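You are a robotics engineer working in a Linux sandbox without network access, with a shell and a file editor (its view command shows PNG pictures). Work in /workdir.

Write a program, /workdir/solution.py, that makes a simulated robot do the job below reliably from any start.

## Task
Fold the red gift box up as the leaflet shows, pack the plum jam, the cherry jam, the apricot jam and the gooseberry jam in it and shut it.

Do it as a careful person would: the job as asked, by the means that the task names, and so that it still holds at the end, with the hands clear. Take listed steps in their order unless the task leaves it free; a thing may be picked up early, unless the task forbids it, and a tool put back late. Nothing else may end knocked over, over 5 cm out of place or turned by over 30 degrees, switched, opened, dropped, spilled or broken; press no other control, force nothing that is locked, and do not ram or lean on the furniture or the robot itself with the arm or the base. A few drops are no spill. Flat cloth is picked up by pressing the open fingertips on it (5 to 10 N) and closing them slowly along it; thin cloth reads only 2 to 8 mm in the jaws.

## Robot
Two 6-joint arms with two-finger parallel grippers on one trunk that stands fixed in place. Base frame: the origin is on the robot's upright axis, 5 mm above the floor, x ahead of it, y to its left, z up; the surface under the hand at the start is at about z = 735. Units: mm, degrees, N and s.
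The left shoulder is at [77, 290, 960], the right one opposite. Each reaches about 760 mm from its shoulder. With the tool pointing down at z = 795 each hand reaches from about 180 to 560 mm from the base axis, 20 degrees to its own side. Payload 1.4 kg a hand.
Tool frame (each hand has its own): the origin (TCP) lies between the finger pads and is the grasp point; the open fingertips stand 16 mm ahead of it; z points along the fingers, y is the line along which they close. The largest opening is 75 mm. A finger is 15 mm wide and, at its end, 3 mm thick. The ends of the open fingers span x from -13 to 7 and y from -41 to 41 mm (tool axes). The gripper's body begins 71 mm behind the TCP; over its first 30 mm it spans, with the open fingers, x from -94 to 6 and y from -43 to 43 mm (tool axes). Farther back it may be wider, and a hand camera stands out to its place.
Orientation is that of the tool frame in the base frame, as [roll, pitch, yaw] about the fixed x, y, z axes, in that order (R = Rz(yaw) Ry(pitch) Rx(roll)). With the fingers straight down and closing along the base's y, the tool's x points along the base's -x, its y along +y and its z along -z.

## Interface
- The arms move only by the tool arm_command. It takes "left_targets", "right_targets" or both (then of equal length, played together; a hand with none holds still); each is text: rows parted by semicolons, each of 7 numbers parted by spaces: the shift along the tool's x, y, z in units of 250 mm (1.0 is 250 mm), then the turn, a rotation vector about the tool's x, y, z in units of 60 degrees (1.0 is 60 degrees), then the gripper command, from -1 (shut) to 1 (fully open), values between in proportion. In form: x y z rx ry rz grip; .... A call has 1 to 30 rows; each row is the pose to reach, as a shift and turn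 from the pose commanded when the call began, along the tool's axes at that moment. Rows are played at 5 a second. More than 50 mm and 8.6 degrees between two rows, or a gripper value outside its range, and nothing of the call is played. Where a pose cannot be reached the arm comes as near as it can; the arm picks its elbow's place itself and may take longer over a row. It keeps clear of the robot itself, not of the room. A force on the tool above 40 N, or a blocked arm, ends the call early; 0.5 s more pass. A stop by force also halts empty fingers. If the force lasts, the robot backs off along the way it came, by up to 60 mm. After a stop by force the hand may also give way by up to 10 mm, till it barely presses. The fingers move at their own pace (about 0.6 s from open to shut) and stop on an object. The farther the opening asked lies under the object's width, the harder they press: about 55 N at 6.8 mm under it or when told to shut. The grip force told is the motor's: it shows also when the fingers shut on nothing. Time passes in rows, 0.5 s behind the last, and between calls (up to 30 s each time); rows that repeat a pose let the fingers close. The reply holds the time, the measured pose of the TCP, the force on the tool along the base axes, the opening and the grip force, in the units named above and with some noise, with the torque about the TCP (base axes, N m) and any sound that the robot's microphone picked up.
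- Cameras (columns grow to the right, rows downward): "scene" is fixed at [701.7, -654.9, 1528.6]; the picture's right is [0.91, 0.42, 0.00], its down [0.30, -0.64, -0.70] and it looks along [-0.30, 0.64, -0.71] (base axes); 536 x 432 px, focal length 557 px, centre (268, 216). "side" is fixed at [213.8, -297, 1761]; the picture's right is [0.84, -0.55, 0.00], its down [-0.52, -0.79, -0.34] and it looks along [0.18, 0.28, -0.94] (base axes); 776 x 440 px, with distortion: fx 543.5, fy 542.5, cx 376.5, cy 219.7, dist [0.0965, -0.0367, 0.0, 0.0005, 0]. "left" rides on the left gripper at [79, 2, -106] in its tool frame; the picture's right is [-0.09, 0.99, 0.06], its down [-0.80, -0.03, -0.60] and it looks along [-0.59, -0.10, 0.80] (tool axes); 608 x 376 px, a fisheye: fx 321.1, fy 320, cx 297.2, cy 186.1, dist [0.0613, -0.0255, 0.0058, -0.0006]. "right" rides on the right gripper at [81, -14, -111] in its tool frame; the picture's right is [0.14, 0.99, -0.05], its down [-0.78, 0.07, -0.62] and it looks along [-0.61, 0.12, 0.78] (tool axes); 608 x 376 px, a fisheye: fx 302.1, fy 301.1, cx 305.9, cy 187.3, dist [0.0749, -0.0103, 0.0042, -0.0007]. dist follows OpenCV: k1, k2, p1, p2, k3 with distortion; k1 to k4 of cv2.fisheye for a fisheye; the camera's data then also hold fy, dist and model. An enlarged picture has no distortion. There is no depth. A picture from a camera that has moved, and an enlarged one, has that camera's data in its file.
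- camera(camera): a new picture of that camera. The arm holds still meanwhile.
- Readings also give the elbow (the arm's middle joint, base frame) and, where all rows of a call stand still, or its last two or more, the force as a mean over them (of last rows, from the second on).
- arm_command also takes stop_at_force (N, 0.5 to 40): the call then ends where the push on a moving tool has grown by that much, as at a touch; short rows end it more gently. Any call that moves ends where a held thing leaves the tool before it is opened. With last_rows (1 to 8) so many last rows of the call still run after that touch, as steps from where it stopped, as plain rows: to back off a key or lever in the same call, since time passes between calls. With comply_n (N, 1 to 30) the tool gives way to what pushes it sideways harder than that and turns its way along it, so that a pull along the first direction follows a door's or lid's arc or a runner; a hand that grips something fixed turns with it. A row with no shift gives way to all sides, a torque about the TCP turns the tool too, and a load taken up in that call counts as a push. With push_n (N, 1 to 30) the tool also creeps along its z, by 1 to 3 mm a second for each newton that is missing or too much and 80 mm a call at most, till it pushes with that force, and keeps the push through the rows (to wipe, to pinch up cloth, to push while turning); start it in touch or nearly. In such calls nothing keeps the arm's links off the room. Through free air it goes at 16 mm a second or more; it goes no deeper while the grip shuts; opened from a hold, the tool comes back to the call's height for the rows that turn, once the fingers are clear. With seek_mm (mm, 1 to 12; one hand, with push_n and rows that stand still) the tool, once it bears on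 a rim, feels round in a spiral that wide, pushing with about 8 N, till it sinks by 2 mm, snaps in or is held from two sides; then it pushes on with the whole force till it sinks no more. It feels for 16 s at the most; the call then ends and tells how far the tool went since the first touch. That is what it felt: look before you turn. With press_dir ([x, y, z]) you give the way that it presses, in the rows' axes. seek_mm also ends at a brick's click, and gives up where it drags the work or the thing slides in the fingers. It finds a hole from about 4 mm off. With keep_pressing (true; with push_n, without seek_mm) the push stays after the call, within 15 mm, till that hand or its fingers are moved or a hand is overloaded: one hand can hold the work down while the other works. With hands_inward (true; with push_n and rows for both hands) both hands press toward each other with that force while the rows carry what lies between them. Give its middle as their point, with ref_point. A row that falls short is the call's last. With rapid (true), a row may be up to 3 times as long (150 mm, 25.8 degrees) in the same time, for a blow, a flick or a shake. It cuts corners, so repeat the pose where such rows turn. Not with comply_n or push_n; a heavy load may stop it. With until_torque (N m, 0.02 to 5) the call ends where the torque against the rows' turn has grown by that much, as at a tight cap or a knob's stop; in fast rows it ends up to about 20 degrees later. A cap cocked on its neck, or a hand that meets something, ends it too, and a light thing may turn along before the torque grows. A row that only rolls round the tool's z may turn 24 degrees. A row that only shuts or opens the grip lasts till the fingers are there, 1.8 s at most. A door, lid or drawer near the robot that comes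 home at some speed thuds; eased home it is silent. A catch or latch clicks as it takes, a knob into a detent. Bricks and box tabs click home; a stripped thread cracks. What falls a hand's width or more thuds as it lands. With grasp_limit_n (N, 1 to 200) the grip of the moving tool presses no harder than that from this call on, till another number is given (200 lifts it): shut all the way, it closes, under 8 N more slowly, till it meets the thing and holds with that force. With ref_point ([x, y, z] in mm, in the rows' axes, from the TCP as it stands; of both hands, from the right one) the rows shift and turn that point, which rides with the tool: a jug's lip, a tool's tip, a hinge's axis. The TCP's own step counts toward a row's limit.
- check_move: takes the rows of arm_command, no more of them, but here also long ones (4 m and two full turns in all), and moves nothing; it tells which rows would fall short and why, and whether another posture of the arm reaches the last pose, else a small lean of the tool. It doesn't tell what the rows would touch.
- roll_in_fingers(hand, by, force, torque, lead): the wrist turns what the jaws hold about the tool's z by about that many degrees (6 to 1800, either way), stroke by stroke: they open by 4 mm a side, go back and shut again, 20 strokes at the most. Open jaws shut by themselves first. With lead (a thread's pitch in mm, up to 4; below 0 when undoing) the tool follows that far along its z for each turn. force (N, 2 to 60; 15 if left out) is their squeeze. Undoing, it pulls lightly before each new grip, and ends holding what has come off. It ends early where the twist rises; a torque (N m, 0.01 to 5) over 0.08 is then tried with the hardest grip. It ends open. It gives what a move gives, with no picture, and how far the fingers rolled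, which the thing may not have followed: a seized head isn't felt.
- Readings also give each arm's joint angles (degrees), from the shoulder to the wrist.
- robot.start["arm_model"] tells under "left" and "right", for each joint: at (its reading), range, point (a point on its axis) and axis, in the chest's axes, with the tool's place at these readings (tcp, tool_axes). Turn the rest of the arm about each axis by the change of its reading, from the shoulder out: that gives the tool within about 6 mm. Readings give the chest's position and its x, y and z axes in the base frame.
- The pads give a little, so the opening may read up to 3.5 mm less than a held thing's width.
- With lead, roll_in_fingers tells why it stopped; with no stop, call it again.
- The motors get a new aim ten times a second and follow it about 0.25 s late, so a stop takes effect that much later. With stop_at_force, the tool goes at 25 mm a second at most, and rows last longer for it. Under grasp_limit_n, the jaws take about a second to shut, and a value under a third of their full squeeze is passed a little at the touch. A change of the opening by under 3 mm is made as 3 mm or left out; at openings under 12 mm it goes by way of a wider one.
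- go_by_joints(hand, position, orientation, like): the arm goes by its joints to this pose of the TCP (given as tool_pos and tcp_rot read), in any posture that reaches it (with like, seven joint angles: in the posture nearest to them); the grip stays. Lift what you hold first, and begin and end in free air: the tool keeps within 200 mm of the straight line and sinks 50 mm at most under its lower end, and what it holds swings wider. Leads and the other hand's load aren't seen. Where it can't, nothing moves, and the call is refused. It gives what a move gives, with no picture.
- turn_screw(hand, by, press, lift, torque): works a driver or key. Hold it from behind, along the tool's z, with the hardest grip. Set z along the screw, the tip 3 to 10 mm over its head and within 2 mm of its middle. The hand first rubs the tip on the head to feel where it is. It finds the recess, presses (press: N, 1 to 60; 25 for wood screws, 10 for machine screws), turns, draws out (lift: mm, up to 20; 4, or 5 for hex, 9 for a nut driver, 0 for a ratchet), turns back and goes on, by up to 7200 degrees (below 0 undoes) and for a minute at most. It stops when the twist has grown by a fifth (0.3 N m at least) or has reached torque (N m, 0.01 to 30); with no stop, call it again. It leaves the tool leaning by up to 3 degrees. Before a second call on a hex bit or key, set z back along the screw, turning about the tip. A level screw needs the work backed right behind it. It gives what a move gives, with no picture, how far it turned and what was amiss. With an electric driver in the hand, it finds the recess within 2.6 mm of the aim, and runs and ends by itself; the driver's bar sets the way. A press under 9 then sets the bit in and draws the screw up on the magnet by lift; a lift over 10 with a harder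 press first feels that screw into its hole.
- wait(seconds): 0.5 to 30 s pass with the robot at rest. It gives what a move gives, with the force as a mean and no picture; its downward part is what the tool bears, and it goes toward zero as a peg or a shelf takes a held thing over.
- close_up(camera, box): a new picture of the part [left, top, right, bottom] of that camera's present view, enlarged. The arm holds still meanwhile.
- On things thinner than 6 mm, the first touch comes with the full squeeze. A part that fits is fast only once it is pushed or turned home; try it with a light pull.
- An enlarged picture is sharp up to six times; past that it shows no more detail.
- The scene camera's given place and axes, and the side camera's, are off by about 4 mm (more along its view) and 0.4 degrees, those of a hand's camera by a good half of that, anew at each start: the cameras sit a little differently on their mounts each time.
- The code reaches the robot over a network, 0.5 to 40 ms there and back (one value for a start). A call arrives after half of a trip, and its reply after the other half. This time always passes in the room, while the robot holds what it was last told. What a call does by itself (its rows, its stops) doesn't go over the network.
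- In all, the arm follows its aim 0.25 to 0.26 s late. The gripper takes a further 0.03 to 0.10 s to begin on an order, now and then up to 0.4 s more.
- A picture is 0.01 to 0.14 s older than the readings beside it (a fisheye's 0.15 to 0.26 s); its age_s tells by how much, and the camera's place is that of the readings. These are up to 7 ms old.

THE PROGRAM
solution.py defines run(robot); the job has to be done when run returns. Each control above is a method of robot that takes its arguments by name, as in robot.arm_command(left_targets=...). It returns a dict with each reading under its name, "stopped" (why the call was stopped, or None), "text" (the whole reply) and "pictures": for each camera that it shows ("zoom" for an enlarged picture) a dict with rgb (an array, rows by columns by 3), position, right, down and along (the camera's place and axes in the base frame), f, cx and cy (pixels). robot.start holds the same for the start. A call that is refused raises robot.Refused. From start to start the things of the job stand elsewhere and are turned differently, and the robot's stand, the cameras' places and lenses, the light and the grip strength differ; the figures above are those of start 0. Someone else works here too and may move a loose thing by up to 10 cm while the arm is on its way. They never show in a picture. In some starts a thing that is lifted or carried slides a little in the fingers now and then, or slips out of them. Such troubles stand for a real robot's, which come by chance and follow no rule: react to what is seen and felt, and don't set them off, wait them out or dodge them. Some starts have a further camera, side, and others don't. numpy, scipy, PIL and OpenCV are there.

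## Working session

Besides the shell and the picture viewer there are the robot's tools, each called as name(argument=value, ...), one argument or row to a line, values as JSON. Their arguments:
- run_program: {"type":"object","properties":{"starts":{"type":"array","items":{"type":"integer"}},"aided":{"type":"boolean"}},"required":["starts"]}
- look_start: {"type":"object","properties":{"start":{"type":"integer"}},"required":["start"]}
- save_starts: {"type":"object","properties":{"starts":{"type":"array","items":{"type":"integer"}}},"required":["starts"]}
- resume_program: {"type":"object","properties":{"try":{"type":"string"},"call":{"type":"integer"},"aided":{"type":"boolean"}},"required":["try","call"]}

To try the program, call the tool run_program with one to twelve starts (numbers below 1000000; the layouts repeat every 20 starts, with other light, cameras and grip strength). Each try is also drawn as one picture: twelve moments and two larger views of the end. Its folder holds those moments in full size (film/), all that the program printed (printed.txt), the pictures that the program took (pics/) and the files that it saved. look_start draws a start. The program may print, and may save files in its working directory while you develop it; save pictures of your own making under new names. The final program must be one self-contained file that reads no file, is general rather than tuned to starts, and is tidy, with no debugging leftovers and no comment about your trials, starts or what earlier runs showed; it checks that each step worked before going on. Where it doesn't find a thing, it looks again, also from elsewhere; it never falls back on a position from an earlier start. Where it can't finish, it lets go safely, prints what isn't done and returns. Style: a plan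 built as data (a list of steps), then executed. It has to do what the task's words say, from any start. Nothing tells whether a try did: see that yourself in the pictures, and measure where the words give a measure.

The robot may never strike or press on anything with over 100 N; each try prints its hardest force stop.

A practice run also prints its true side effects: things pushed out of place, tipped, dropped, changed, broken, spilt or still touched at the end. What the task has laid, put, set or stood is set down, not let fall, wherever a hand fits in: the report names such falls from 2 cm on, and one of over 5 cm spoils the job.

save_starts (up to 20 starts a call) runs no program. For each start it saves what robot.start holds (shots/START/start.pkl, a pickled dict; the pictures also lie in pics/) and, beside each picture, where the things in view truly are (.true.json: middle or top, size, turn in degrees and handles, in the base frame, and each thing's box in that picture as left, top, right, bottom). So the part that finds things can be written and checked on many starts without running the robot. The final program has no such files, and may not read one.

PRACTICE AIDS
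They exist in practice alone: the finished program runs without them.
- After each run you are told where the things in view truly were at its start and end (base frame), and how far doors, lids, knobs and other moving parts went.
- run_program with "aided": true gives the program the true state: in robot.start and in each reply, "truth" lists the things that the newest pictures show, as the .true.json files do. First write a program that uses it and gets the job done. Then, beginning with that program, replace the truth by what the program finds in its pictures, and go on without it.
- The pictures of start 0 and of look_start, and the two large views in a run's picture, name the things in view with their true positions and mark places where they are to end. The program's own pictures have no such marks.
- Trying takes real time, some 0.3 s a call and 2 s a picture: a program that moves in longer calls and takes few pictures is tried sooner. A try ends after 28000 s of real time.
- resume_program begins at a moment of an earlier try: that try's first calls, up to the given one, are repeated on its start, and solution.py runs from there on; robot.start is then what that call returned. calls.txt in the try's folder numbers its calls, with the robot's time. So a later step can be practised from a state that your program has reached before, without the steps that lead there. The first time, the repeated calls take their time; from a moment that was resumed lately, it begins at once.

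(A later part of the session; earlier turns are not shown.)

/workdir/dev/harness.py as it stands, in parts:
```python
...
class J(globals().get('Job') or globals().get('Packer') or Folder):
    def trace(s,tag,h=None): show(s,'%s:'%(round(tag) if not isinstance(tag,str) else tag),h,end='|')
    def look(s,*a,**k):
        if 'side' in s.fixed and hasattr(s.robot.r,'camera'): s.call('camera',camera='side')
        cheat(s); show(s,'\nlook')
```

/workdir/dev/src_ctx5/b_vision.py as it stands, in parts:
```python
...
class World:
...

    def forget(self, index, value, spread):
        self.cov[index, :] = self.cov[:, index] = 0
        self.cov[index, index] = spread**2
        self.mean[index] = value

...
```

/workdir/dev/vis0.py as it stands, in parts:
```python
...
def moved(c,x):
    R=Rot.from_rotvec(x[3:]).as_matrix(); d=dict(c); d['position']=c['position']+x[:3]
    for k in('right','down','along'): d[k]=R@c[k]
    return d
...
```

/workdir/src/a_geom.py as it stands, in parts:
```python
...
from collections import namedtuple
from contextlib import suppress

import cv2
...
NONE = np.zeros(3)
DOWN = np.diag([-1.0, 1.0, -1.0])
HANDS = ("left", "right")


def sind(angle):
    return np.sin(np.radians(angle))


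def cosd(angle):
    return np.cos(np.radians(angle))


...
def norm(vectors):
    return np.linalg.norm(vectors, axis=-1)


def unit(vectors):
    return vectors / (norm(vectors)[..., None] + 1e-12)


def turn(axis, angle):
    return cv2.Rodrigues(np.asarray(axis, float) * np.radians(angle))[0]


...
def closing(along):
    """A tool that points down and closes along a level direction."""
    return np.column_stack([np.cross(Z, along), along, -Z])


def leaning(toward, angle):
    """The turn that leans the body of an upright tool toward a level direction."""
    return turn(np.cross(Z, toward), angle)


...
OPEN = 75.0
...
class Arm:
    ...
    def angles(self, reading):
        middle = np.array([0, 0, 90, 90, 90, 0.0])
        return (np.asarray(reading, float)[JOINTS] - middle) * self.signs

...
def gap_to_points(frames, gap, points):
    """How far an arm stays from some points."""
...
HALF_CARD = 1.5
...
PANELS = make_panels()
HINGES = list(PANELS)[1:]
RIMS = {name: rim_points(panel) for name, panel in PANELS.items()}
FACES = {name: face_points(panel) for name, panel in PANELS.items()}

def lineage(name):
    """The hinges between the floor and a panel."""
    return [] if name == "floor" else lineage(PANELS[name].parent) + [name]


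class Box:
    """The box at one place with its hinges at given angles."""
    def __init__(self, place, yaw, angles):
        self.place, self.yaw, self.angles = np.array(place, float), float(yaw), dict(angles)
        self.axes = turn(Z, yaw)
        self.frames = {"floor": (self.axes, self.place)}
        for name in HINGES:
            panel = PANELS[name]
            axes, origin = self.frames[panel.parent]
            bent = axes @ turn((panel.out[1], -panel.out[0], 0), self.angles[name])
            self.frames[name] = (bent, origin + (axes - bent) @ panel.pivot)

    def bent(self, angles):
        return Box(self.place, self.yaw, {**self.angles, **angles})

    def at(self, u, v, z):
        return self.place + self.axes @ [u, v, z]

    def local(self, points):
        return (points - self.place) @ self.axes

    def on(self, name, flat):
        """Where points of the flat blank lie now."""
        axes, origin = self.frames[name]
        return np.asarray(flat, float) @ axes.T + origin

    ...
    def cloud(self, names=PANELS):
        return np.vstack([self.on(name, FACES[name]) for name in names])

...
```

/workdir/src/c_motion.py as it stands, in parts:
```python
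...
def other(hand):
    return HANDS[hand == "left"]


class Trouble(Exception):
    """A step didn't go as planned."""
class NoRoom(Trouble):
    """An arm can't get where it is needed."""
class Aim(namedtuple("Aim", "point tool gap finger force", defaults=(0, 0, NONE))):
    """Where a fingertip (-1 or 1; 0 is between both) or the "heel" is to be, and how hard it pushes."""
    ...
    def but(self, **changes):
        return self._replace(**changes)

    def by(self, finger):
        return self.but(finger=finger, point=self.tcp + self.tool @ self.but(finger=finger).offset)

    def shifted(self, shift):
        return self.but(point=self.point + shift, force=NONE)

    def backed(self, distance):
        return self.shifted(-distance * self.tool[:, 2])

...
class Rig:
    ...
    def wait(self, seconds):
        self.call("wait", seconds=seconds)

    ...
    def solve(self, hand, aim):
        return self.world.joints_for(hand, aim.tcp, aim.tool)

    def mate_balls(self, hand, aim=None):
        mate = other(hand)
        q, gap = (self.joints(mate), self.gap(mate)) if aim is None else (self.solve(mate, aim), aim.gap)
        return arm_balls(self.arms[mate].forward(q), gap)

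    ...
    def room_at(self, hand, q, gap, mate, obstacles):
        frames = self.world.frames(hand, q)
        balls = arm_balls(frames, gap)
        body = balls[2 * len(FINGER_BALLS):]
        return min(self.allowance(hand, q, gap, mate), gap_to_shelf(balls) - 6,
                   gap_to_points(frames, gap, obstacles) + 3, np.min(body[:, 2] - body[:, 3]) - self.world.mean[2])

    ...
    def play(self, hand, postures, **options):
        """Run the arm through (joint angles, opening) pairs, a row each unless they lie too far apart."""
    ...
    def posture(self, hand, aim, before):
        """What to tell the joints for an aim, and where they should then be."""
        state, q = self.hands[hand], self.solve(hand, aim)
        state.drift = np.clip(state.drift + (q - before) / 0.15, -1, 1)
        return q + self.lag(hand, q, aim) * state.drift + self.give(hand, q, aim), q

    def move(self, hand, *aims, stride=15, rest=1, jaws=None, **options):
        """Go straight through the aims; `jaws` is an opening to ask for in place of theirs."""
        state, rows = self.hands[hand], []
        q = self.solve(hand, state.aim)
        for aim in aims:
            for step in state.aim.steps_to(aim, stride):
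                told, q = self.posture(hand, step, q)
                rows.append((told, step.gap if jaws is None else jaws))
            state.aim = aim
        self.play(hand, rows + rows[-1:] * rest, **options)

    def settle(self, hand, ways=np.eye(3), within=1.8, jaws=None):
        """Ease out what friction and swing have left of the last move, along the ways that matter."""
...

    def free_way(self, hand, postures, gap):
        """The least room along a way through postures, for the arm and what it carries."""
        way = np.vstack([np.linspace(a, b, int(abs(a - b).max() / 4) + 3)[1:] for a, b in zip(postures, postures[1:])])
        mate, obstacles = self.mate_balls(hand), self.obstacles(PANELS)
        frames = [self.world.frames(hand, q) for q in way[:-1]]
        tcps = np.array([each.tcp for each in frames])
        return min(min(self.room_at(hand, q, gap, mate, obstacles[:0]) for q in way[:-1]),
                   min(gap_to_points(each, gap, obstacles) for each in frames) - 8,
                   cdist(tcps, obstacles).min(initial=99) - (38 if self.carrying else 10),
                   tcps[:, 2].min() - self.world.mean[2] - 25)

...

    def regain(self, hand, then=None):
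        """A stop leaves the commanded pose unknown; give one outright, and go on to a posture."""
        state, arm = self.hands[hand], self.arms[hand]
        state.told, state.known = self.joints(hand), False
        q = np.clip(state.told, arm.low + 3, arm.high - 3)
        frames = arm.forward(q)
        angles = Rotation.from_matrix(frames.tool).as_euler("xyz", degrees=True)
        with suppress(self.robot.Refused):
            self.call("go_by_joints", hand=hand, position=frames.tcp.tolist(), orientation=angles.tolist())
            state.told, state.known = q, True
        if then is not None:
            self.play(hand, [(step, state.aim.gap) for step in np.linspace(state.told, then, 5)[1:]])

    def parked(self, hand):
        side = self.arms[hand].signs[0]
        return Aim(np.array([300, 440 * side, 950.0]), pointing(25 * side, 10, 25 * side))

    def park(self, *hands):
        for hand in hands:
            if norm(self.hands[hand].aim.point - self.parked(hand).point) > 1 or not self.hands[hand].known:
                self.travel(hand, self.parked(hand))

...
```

```bash
cd /workdir && python3 - <<'E'
p='src/c_motion.py'; s=open(p).read()
a=s.index('    def free_way('); b=s.index('    def regain(')
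s=s[:a]+'''    def air(self, hand, postures, gap):
        """The least free air round the arm and what it carries in some postures."""
        mate, obstacles = self.mate_balls(hand), self.obstacles(PANELS)
        frames = [self.world.frames(hand, q) for q in postures]
        tcps = np.array([each.tcp for each in frames])
        return min(min(self.room_at(hand, q, gap, mate, obstacles[:0]) for q in postures),
                   min(gap_to_points(each, gap, obstacles) for each in frames) - 8,
                   cdist(tcps, obstacles).min(initial=99) - (38 if self.carrying else 10),
                   tcps[:, 2].min() - self.world.mean[2] - 25)

    def travel(self, hand, aim, insist=False, **options):
        """Go through free air to an aim, by a detour if the direct way is blocked."""
        state = self.hands[hand]
        if not state.known:
            self.regain(hand)
        start, end, gap = self.solve(hand, state.aim), self.solve(hand, aim), max(aim.gap, state.aim.gap)
        lifts = [np.array([side, -lift, lift / 4, 0, 0, 0]) for side in (0, -15 * self.arms[hand].signs[0])
                 for lift in (8, 16, 28)]
        ways = [[start, end]] + [[start, start + lift, end + lift, end] for lift in lifts]
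        ways += [[start, start + lift, self.solve(hand, self.parked(hand)), end + lift, end] for lift in lifts[:2]]
        wanted, rated = min(6, self.air(hand, [start, end], gap)), []
        for way in ways:
            steps = [np.linspace(a, b, int(abs(a - b).max() / 4) + 3) for a, b in zip(way, way[1:])]
            rated.append((self.air(hand, np.vstack(steps)[1:-1], gap), way))
            if rated[-1][0] >= wanted:
                break
        air, way = max(rated, key=first)
        if air < wanted - 12 and not insist:
            raise NoRoom(f"no free way for the {hand} arm")
        jaws = options.pop("jaws", aim.gap)
        state.aim = aim
        told, _ = self.posture(hand, aim, way[-2])
        self.play(hand, [(q, jaws) for q in way[1:-1] + [told] * 2], **options)

'''+s[b:]
s=s.replace('self.travel(hand, self.parked(hand))','self.travel(hand, self.parked(hand), insist=True)')
s=s.replace('''        state, rows = self.hands[hand], []
        q = self.solve(hand, state.aim)''','''        state, rows = self.hands[hand], []
        q = self.solve(hand, state.aim)''')
s=s.replace('''    def backed(self, distance):''','''    def carried(self, box, moved):
        return self.but(point=moved.at(*box.local(self.point)), tool=moved.axes @ box.axes.T @ self.tool)

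    def backed(self, distance):''')
open(p,'w').write(s)
p='src/a_geom.py'; s=open(p).read()
s=s.replace('from contextlib import suppress\n','from contextlib import contextmanager, suppress\nfrom operator import itemgetter\n').replace('HANDS = ("left", "right")\n','HANDS = ("left", "right")\nfirst = itemgetter(0)\n')
s=s.replace('''    def at(self, u, v, z):''','''    def moved(self, pose):
        return Box([*pose[:2], self.place[2]], pose[2], self.angles)

    def at(self, u, v, z):''').replace('''        self.axes = turn(Z, yaw)
''','''        self.pose, self.axes = np.r_[self.place[:2], yaw], turn(Z, yaw)
''').replace('''HINGES = list(PANELS)[1:]
''','''HINGES = list(PANELS)[1:]
WALLS = [name for name in PANELS if "side" in name or "ear" in name]
''')
open(p,'w').write(s)
p='src/b_vision.py'; s=open(p).read()
s=s.replace('''    def forget(self''','''    @contextmanager
    def supposing(self, pose):
        """Plan as if the box stood elsewhere."""
        real = self.mean
        self.mean = np.r_[pose[:2], real[2], pose[2], real[4:]]
        try:
            yield self.box
        finally:
            self.mean = real

    def forget(self''')
open(p,'w').write(s)
E
cat > src/e_work.py <<'E'
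# ---------------------------------------------------------------- finding room

WORK = np.array([358, -25, 0.0])  # the pose of the box at which both arms have the most room
LEEWAY = np.array([15, 45, 7.0])
AMPLE = 6.0

# `hand` goes through `aims` and leaves through `back`, while the other hand, if any, rests at `hold`.
Way = namedtuple("Way", "hand aims back hold style", defaults=((), None, None))


def pins(box, hand, spots, press, gap=0):
    """Aims that press the fingertips on flat card; a shut hand may lean over its side."""
    home = Y if hand == "left" else -Y
    spins = (0,) if gap else (90, -90, 45, -45, 0)
    for (u, v), lean, yaw, spin in itertools.product(spots, (25, 10), (0, 30, -30, 60, -60), spins):
        back = turn(Z, yaw) @ box.axes @ home
        tool = leaning(back, lean) @ turn(Z, spin) @ closing(np.cross(Z, back))
        yield Aim(box.at(u, v, HALF_CARD + 1), tool, gap, 0, -press * Z)


class Worker(Watcher):
    """The robot, finding room to work on the box and holding it still."""

    def room_alone(self, hand, aims, spare=PANELS):
        return self.room(hand, aims, self.parked(other(hand)), spare)

    def choose(self, ways, holds=None, spare=()):
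        """The first way with ample room, or else the roomiest, and its room.

        The arm keeps off the panels to `spare`; `holds` gives the other hand's choices.
        """
        most, best, rests = 0, None, {}
        for way in ways:
            aims, mate = [*way.aims, *way.back], other(way.hand)
            alone = self.room_alone(way.hand, aims[::-1], spare)
            if alone <= most:
                continue
            if holds and mate not in rests:
                rests[mate] = [(self.room_alone(mate, [hold, hold.shifted(60 * Z)]), hold)
                               for hold in holds(self.world.box, mate)]
            for room, hold in rests.get(mate, [(alone, None)]):
                if hold and room > most:
                    room = min(room, alone, self.room(way.hand, aims[::-1], hold))
                if room > most:
                    most, best = room, way._replace(hold=hold)
                if most > AMPLE:
                    return most, best
        return most, best

    def clearance(self, box):
        """How far the box stays from the other things and from tipping off the table."""
        return min(cdist(box.cloud(), self.obstacles(())).min() - 14, box.place[0] - self.table_edge - 70)

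    def poses(self):
        """Where the box stands or can be slid to, the best first, and the room to ask for there."""
        box = self.world.box
        poses = WORK + list(itertools.product(range(-60, 46, 15), range(-80, 161, 40), range(-21, 15, 7)))
        rated = [(norm((pose - WORK) / LEEWAY), pose) for pose in poses]
        now = min(0, self.clearance(box))
        rated.append((norm((box.pose - WORK) / LEEWAY) - 2 - now / 10, box.pose))
        for _, pose in sorted(rated, key=first)[:160]:
            if pose is box.pose:
                yield pose, 0
            elif all(self.clearance(box.moved(step)) > least
                     for step, least in zip(np.linspace(pose, box.pose, 5), (0, now - 3, now - 3, now - 3))):
                yield pose, AMPLE
        yield box.pose, 0

    def arrange(self, plan):
        """Get the way from `plan(box)`, after sliding the box to where there is room for it."""
        for _ in range(5):
            for pose, wanted in self.poses():
                with self.world.supposing(pose) as box:
                    room, way = plan(box)
                if room > wanted:
                    break
            else:
                raise NoRoom("the arms have no room for it")
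            if not wanted:
                return way
            self.slide(pose)
            self.look()
        raise Trouble("the box doesn't slide where it should")

    def slide(self, pose):
        """Slide the box: under two fingertips, or by its front wall once that is locked."""
        box = self.world.box
        locked = box.angles["inner"] > 80

        def grips(hand):
            if not locked:
                return pins(box, hand, [(0, -30), (0, 20), (0, -180)], 14, 70)
            return [Aim(box.at(u, 73, 28), leaning(-box.axes[:, 0], tilt) @ closing(box.axes[:, 1]))
                    for tilt in (10, 0, 20) for u in (0, 30)]

        def ways(share):
            steps = [box.moved(step) for step in np.linspace(box.pose, box.pose + share * (pose - box.pose), 4)]
            for hand in HANDS:
                for grip in grips(hand):
                    if self.room_alone(hand, [grip.but(gap=max(grip.gap, 40))]) > 0:
                        drag = 0.3 * norm(grip.force) * unit(steps[-1].place - box.place)
                        aims = [grip.carried(box, step).but(force=grip.force + drag) for step in steps[1:]]
                        yield Way(hand, [grip, *aims], [aims[-1].shifted(60 * Z)])

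        way = next((way for _, way in map(self.choose, map(ways, (1, 0.6, 0.3))) if way), None)
        if not way:
            raise NoRoom("no hand can slide the box")
        wide = max(way.aims[0].gap, 40)
        self.pin(way.hand, way.aims[0].but(gap=wide))
        self.move(way.hand, way.aims[0], rest=3)
        self.move(way.hand, *way.aims[1:], stride=8)
        self.move(way.hand, way.aims[-1].but(gap=wide, force=way.aims[0].force), rest=2)
        self.withdraw()

    def pin(self, hand, aim):
        self.travel(hand, aim.shifted(70 * Z), grasp_limit_n=200)
        self.move(hand, aim.shifted(6 * Z), rest=0)
        self.move(hand, aim.shifted(NONE), aim, stride=4, rest=0)

    def withdraw(self, *hands):
        """Lift the hands off the card and park them; one that holds the box down goes last."""
        for hand in sorted(hands or HANDS, key=lambda hand: norm(self.hands[hand].aim.force)):
            aim = self.hands[hand].aim
            if aim.force.any() or self.air(hand, [self.solve(hand, aim)], aim.gap) < 15:
                with suppress(Trouble):
                    self.move(hand, aim.shifted(3 * Z), aim.shifted(60 * Z), rest=0)
            self.park(hand)

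    def begin(self, ways, holds=None, spare=()):
        """Choose among `ways(box)`, hold the box down and go to the first aim."""
        way = self.arrange(lambda box: self.choose(ways(box), holds, spare))
        if way.hold:
            self.pin(other(way.hand), way.hold)
        self.travel(way.hand, way.aims[0], grasp_limit_n=200)
        return way

    def follow(self, hand, aims, stride=8):
        for aim in aims:
            self.move(hand, aim, stride=stride, rest=0)
            self.trace("", hand)

    def stroke(self, ways, holds, dwell, stride=8):
        """Bend the card, let the crease settle for `dwell` seconds, and ease it back."""
        way = self.begin(ways, holds)
        self.follow(way.hand, way.aims[1:], stride)
        self.wait(dwell)
        self.move(way.hand, *way.back, stride=10)


E
cat > src/f_fold.py <<'E'
# ---------------------------------------------------------------- folding

WALL = 51.3
SPAN = 69.0  # between the pinning fingertip and the edge that the other one pinches
PIN, SQUEEZE = 28.0, 15.0
ROLLS = (-3, -3, 0, 4, 8, 12, 16, 20, 24, 28, 28)


class Pinch(namedtuple("Pinch", "anchor out finger pitch")):
    """One fingertip pins the card at `anchor`; the other, farther `out`, lifts an edge as the hand rolls."""

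    def aim(self, roll, gap=OPEN):
        tool = leaning(-self.out, roll) @ turn(self.out, self.pitch) @ closing(-self.finger * self.out)
        return Aim(self.anchor, tool, gap, self.finger, -PIN * (Z + 0.22 * self.out))


def pinch_ways(box, outward, reach, offsets):
    out = box.axes @ outward
    for pitch, along, hand, finger in itertools.product((0, 10, -10, 20, -20), offsets, HANDS, (1, -1)):
        pinch = Pinch(box.at(0, 0, HALF_CARD) + reach * out + along * np.cross(Z, out), out, finger, pitch)
        start = pinch.aim(ROLLS[0])
        yield Way(hand, [start.shifted(75 * Z), start, pinch.aim(ROLLS[-1]), pinch.aim(ROLLS[-1], 20)], style=pinch)


def ear_ways(box, name):
    """The jaws twist an ear round its crease; at first the inner finger props the side up."""
    s, t = (1 if "left" in name else -1), (1 if "front" in name else -1)
    start = box.angles[name]

    def toward(angle):
        return box.axes @ [-s * sind(angle), t * cosd(angle), 0]

    def gripped(heading, reach, gap=5):
        return heading, gap, corner + reach * toward(heading) + gap / 2 * toward(heading + 90)

    corner = box.at(s * 94, t * 73.2, 27)
    # Heading of the pads, opening, and the inner finger's edge that is next to the crease.
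    keys = [(heading, gap, corner + back * toward(180) + inset * toward(90))
            for heading, gap, back, inset in ((45, 70, 25, 9), (55, 66, 25, 0), (75, 48, 20, 0), (92, 28, 12, 2))]
    if start > 50:
        keys = [gripped(start, 18, 30)]
    keys += [gripped(*key) for key in np.linspace((105, 18), (142, 25), 4)]
    keys += [gripped(117, 20), gripped(85, 22), gripped(85, 22, 26)]
    for lean, hand, sign in itertools.product((0, 8, -8, 16), HANDS[::t], (-s, s)):
        aims = []
        for heading, gap, edge in keys:
            point = edge + (15 + 8 * sign) * toward(heading) - gap / 2 * toward(heading + 90)
            tool = leaning(X, lean) @ closing(np.cross(sign * toward(heading), Z))
            aims.append(Aim(point - 15 * sind(lean) * X, tool, gap))
        yield Way(hand, [aims[0].shifted(55 * Z), *aims[:-3]], [*aims[-3:], aims[-1].shifted(55 * Z)])


def wall_aims(box, end, keys, u=0, pitch=0, flip=1):
    """Aims at the front (1) or the back (-1) of the box.

    A key holds the finger (1 is the outer one), its way out from the crease and its height,
    the hand's lean outward, the opening, and the push outward and upward.
    """
    out, outer = end * box.axes[:, 1], end * flip
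    tool = leaning(box.axes[:, 0], pitch) @ closing(outer * out)
    return [Aim(box.at(u, end * (76.5 + v), z), leaning(out, lean) @ tool, gap, finger * outer, outward * out + up * Z)
            for finger, v, z, lean, gap, outward, up in keys]


def wall_choices(box, end, keys):
    for pitch, u, flip in itertools.product((0, 10, -10), (0, 25, -25), (1, -1)):
        yield wall_aims(box, end, keys, u, pitch, flip)


def lifting_ways(box, end, reach, arc, back):
    """A fingertip slides under the edge at `reach` and takes the card up along an arc."""
    wedge = [(1, reach + 14, 55, 55, 45, 0, 0), (1, reach + 14, 5, 55, 45, 0, 0),
             (1, reach + 14, 0.5, 55, 45, 0, -4), (1, reach - 24, 0.5, 55, 45, -2, -2)]
    for aims in wall_choices(box, end, wedge + arc):
        eased = [aim.but(force=NONE) for aim in aims[back]]
        yield Way(HANDS[end < 0], aims, [*eased, eased[-1].backed(55)])


def front_ways(box):
    arc = [(1, 85 * cosd(a), 85 * sind(a), 55 - a / 5, 45, -2.5 * sind(a), 2.5 * cosd(a)) for a in range(10, 101, 15)]
    arc += [(1, -5 - 33 * sind(a), 53 + 33 * cosd(a), 35, 45, -6 * cosd(a), -6 * sind(a)) for a in range(30, 91, 20)]
    return lifting_ways(box, 1, 108, arc, slice(-2, 6, -2))


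def back_ways(box):
    arc = [(1, 208 * cosd(a), 208 * sind(a), 55 - a / 6, 45, -sind(a), cosd(a)) for a in range(5, 96, 15)]
    arc += [(1, -157 * sind(a), 51 + 157 * cosd(a), 40, 45, -1.3 * cosd(a), -1.3 * sind(a)) for a in (20, 35, 50)]
    return lifting_ways(box, -1, 235, arc, slice(-2, -6, -1))


def rolling_ways(box):
    """The jaws fold the inner wall down; the hand then pitches till its heel lies on the ridge."""
    keys = []
    for share, off in ((0, 14), (0.5, HALF_CARD)):
        shape = box.bent({name: box.angles[name] + share * (goal - box.angles[name])
                          for name, goal in (("front", 92), ("top", 50), ("inner", 40))})
        _, v, z = box.local(shape.on("inner", [0, 164, -off]))
        keys.append((-1, v - 76.5, z, 35, 50, -6 * share, 0))
    keys += [(1, 1, 28, 35, 47, -2, -7), (1, 0, 20, 25, 38, -3, -7), (1, 0, 19, 12, 23, -3, -5),
             (1, 0, 19, 0, 10, -2, -2)]
    for u in (-55, -45):
        aims = wall_aims(box, 1, keys, u) + wall_aims(box, 1, [(0, -3.5, 25, 0, 10, 0, 0)], u, 26)
        heel = aims[-1].by("heel")
        heel = heel.shifted((55 - box.local(heel.point)[2]) * Z)
        yield Way("left", [aims[0].backed(40), *aims],
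                  [heel.but(force=-28 * Z), heel.but(force=-15 * Z, gap=50), heel.but(gap=50).shifted(70 * Z)])


def along_hinge(box, name, keys, sign):
    """Aims that point down the hinge of an ear or a wing, with one ahead of them and one after.

    A key holds the heading of the pads, the opening, and the inner finger's edge out from the hinge and inward.
    """
    panel, s = PANELS[name], 1 if "left" in name else -1
    flat, up, depth = ([87 * s, -240, 0], -Y, 85) if "wing" in name else ([118 * s, panel.pivot[1], 0], s * X, 50)
    axes = box.frames[panel.parent][0]
    out, inward, corner, aims = axes @ panel.out, axes[:, 2], box.on(name, flat), []
    for heading, gap, beyond, inside in keys:
        radial, across = (cosd(angle) * out + sind(angle) * inward for angle in (heading, heading + 90))
        x, z = sign * radial, -axes @ up
        point = corner + beyond * out + inside * inward + (15 + 8 * sign) * radial - gap / 2 * across
        aims.append(Aim(point, np.column_stack([x, np.cross(z, x), z]), gap))
    return [aims[0].backed(depth), *aims, aims[-1].backed(depth)]


def wing_ways(box, name):
    """The jaws twist a wing round its crease."""
    gripped = [(a, 5, r * cosd(a) - 2.5 * sind(a), r * sind(a) + 2.5 * cosd(a))
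               for a, r in ((105, 15), (115, 18), (126, 21), (100, 20), (70, 20))]
    for start in (35, 45, 55):
        keys = [(start, 75, -10, 12), (58, 52, -10, 2), (74, 38, -10, 2), (92, 20, -8, 3), *gripped, (70, 20, -2.5, 22)]
        aims = along_hinge(box, name, keys, -1)
        yield Way("right", aims[:-4], aims[-4:])


def creasing_ways(box, name):
    """The jaws straddle a half-folded ear or wing and the panel that bears it, and press them flat together."""
    tip = (43 if "wing" in name else 60) * cosd(box.angles[name]) + 10
    for sign, heading in itertools.product((-1, 1), (0, 20)):
        deep = -45 - 13 * sign
        keys = [(heading, 45, tip + 2.5 + 2.5 * sign, 33), (heading, 42, 0, 33), (0, 38, deep + 2, 30),
                (0, 0, deep, HALF_CARD), (0, 70, deep, 63)]
        aims = along_hinge(box, name, keys, sign)
        yield Way("right", aims[:-2], aims[-2:])


def flap_ways(box):
    """The jaws twist the flap round its crease while they hold the lid back."""
    def grip(gap, pitch, *angles):
        shape = box.bent(dict(zip(lineage("flap"), angles)))
        x, z, y = shape.frames["flap"][0].T
        return Aim(shape.on("flap", [0, -282, 0]), np.column_stack([-x, y, z]) @ turn(Y, -pitch), gap)

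    for pitch in (20, 30, 40):
        start, end = grip(50, pitch), grip(40, pitch, 50, 27, 55)
        yield Way("right", [start.backed(60), start, grip(4, pitch), grip(4, pitch, 38, 8, 60), grip(4, pitch, 36, 6, 108)],
                  [grip(4, pitch, 46, 20, 75), grip(4, pitch, 53, 29, 55), end, end.backed(50)])


def floor_pins(box, hand):
    return pins(box, hand, [(0, -15), (0, -30), (0, -45)], 25)


def ridge_pins(box, hand):
    return [aims[0] for aims in wall_choices(box, 1, [(0, -12, 52, 60, 0, 0, -20)])]


class Folder(Worker):
    """The robot, folding card."""

    def pinch(self, ways, spare=(), least=0, dwell=0):
        """Roll about the pinned fingertip while the jaws squeeze the edge, down to an opening of `least`."""
        way = self.begin(ways, spare=spare)
        hand, start = way.hand, way.aims[1]
        self.move(hand, start.shifted(7 * Z), rest=0)
        self.settle(hand, way.style.out)
        self.move(hand, start.shifted(NONE), start, stride=4, rest=0)
        for roll in ROLLS:
            self.move(hand, way.style.aim(roll, min(self.gap(hand), SPAN)), rest=0, jaws=0, grasp_limit_n=SQUEEZE)
            self.trace(f"{roll:.0f}", hand)
            if self.gap(hand) < least:
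                break
        if dwell:
            self.wait(dwell)
        aim = self.hands[hand].aim.but(gap=OPEN)
        self.move(hand, aim.but(force=aim.force / 2), rest=0, grasp_limit_n=200)
        self.move(hand, aim.shifted(3 * Z), aim.backed(25).shifted(55 * Z), rest=0)

    def raise_side(self, name):
        """Work a side up by a stroke; the last one goes so far over that it springs back to upright."""
        angle = self.world[name]
        inset = min(SPAN - WALL * cosd(angle) - HALF_CARD * sind(angle), 36)
        self.pinch(lambda box: pinch_ways(box, PANELS[name].out, 91.5 - inset, (0, 25, -25, 50, -50)),
                   [wall for wall in WALLS if name not in lineage(wall)], 45 if angle < 10 else 0, 15 * (inset > 30))

    def lift_edge(self, name, edge):
        """Pinch a flat end of the blank up until a fingertip fits under it; tell whether that was needed."""
        box = self.world.box
        _, v, z = box.local(box.on(name, [0, edge, 0]))
        if z < 7:
            reach = abs(v) - np.sqrt(SPAN**2 - z**2)
            self.pinch(lambda box: pinch_ways(box, PANELS[name].out, reach, (0, 12, -12, 22, -22)), WALLS, 50, 8)
        return z < 7

    def fold_ear(self, name):
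        spots = [(0, -v * PANELS[name].out[1]) for v in (130, 160)]
        self.stroke(lambda box: ear_ways(box, name), lambda box, hand: pins(box, hand, spots, 22, 70), 10)

    def raise_front(self):
        if not self.lift_edge("inner", 183.8):
            self.stroke(front_ways, floor_pins, 5, stride=6)

    def lock_front(self):
        way = self.begin(rolling_ways, floor_pins)
        self.follow(way.hand, way.aims[1:], stride=5)
        heel = way.back[0]
        for share in (0, 0.25, 0.45, 0.65, 0.85, 1):
            self.move(way.hand, heel.but(force=share * heel.force), rest=2)
            self.trace("", way.hand)
        self.move(way.hand, way.back[1], rest=2)
        self.move(way.hand, way.back[2])

    def crease(self, name):
        self.stroke(lambda box: creasing_ways(box, name), ridge_pins, 3)

    def raise_back(self):
        if not self.lift_edge("flap", -314.3):
            self.stroke(back_ways, ridge_pins, 5, stride=12)

    def fold_wing(self, name):
        if self.world[name] < 45:
            self.stroke(lambda box: wing_ways(box, name), ridge_pins, 3)
        else:
            self.crease(name)

    def fold_flap(self):
        self.stroke(flap_ways, ridge_pins, 3)


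E
rm src/e_fold.py
```

```text
(no output)
```

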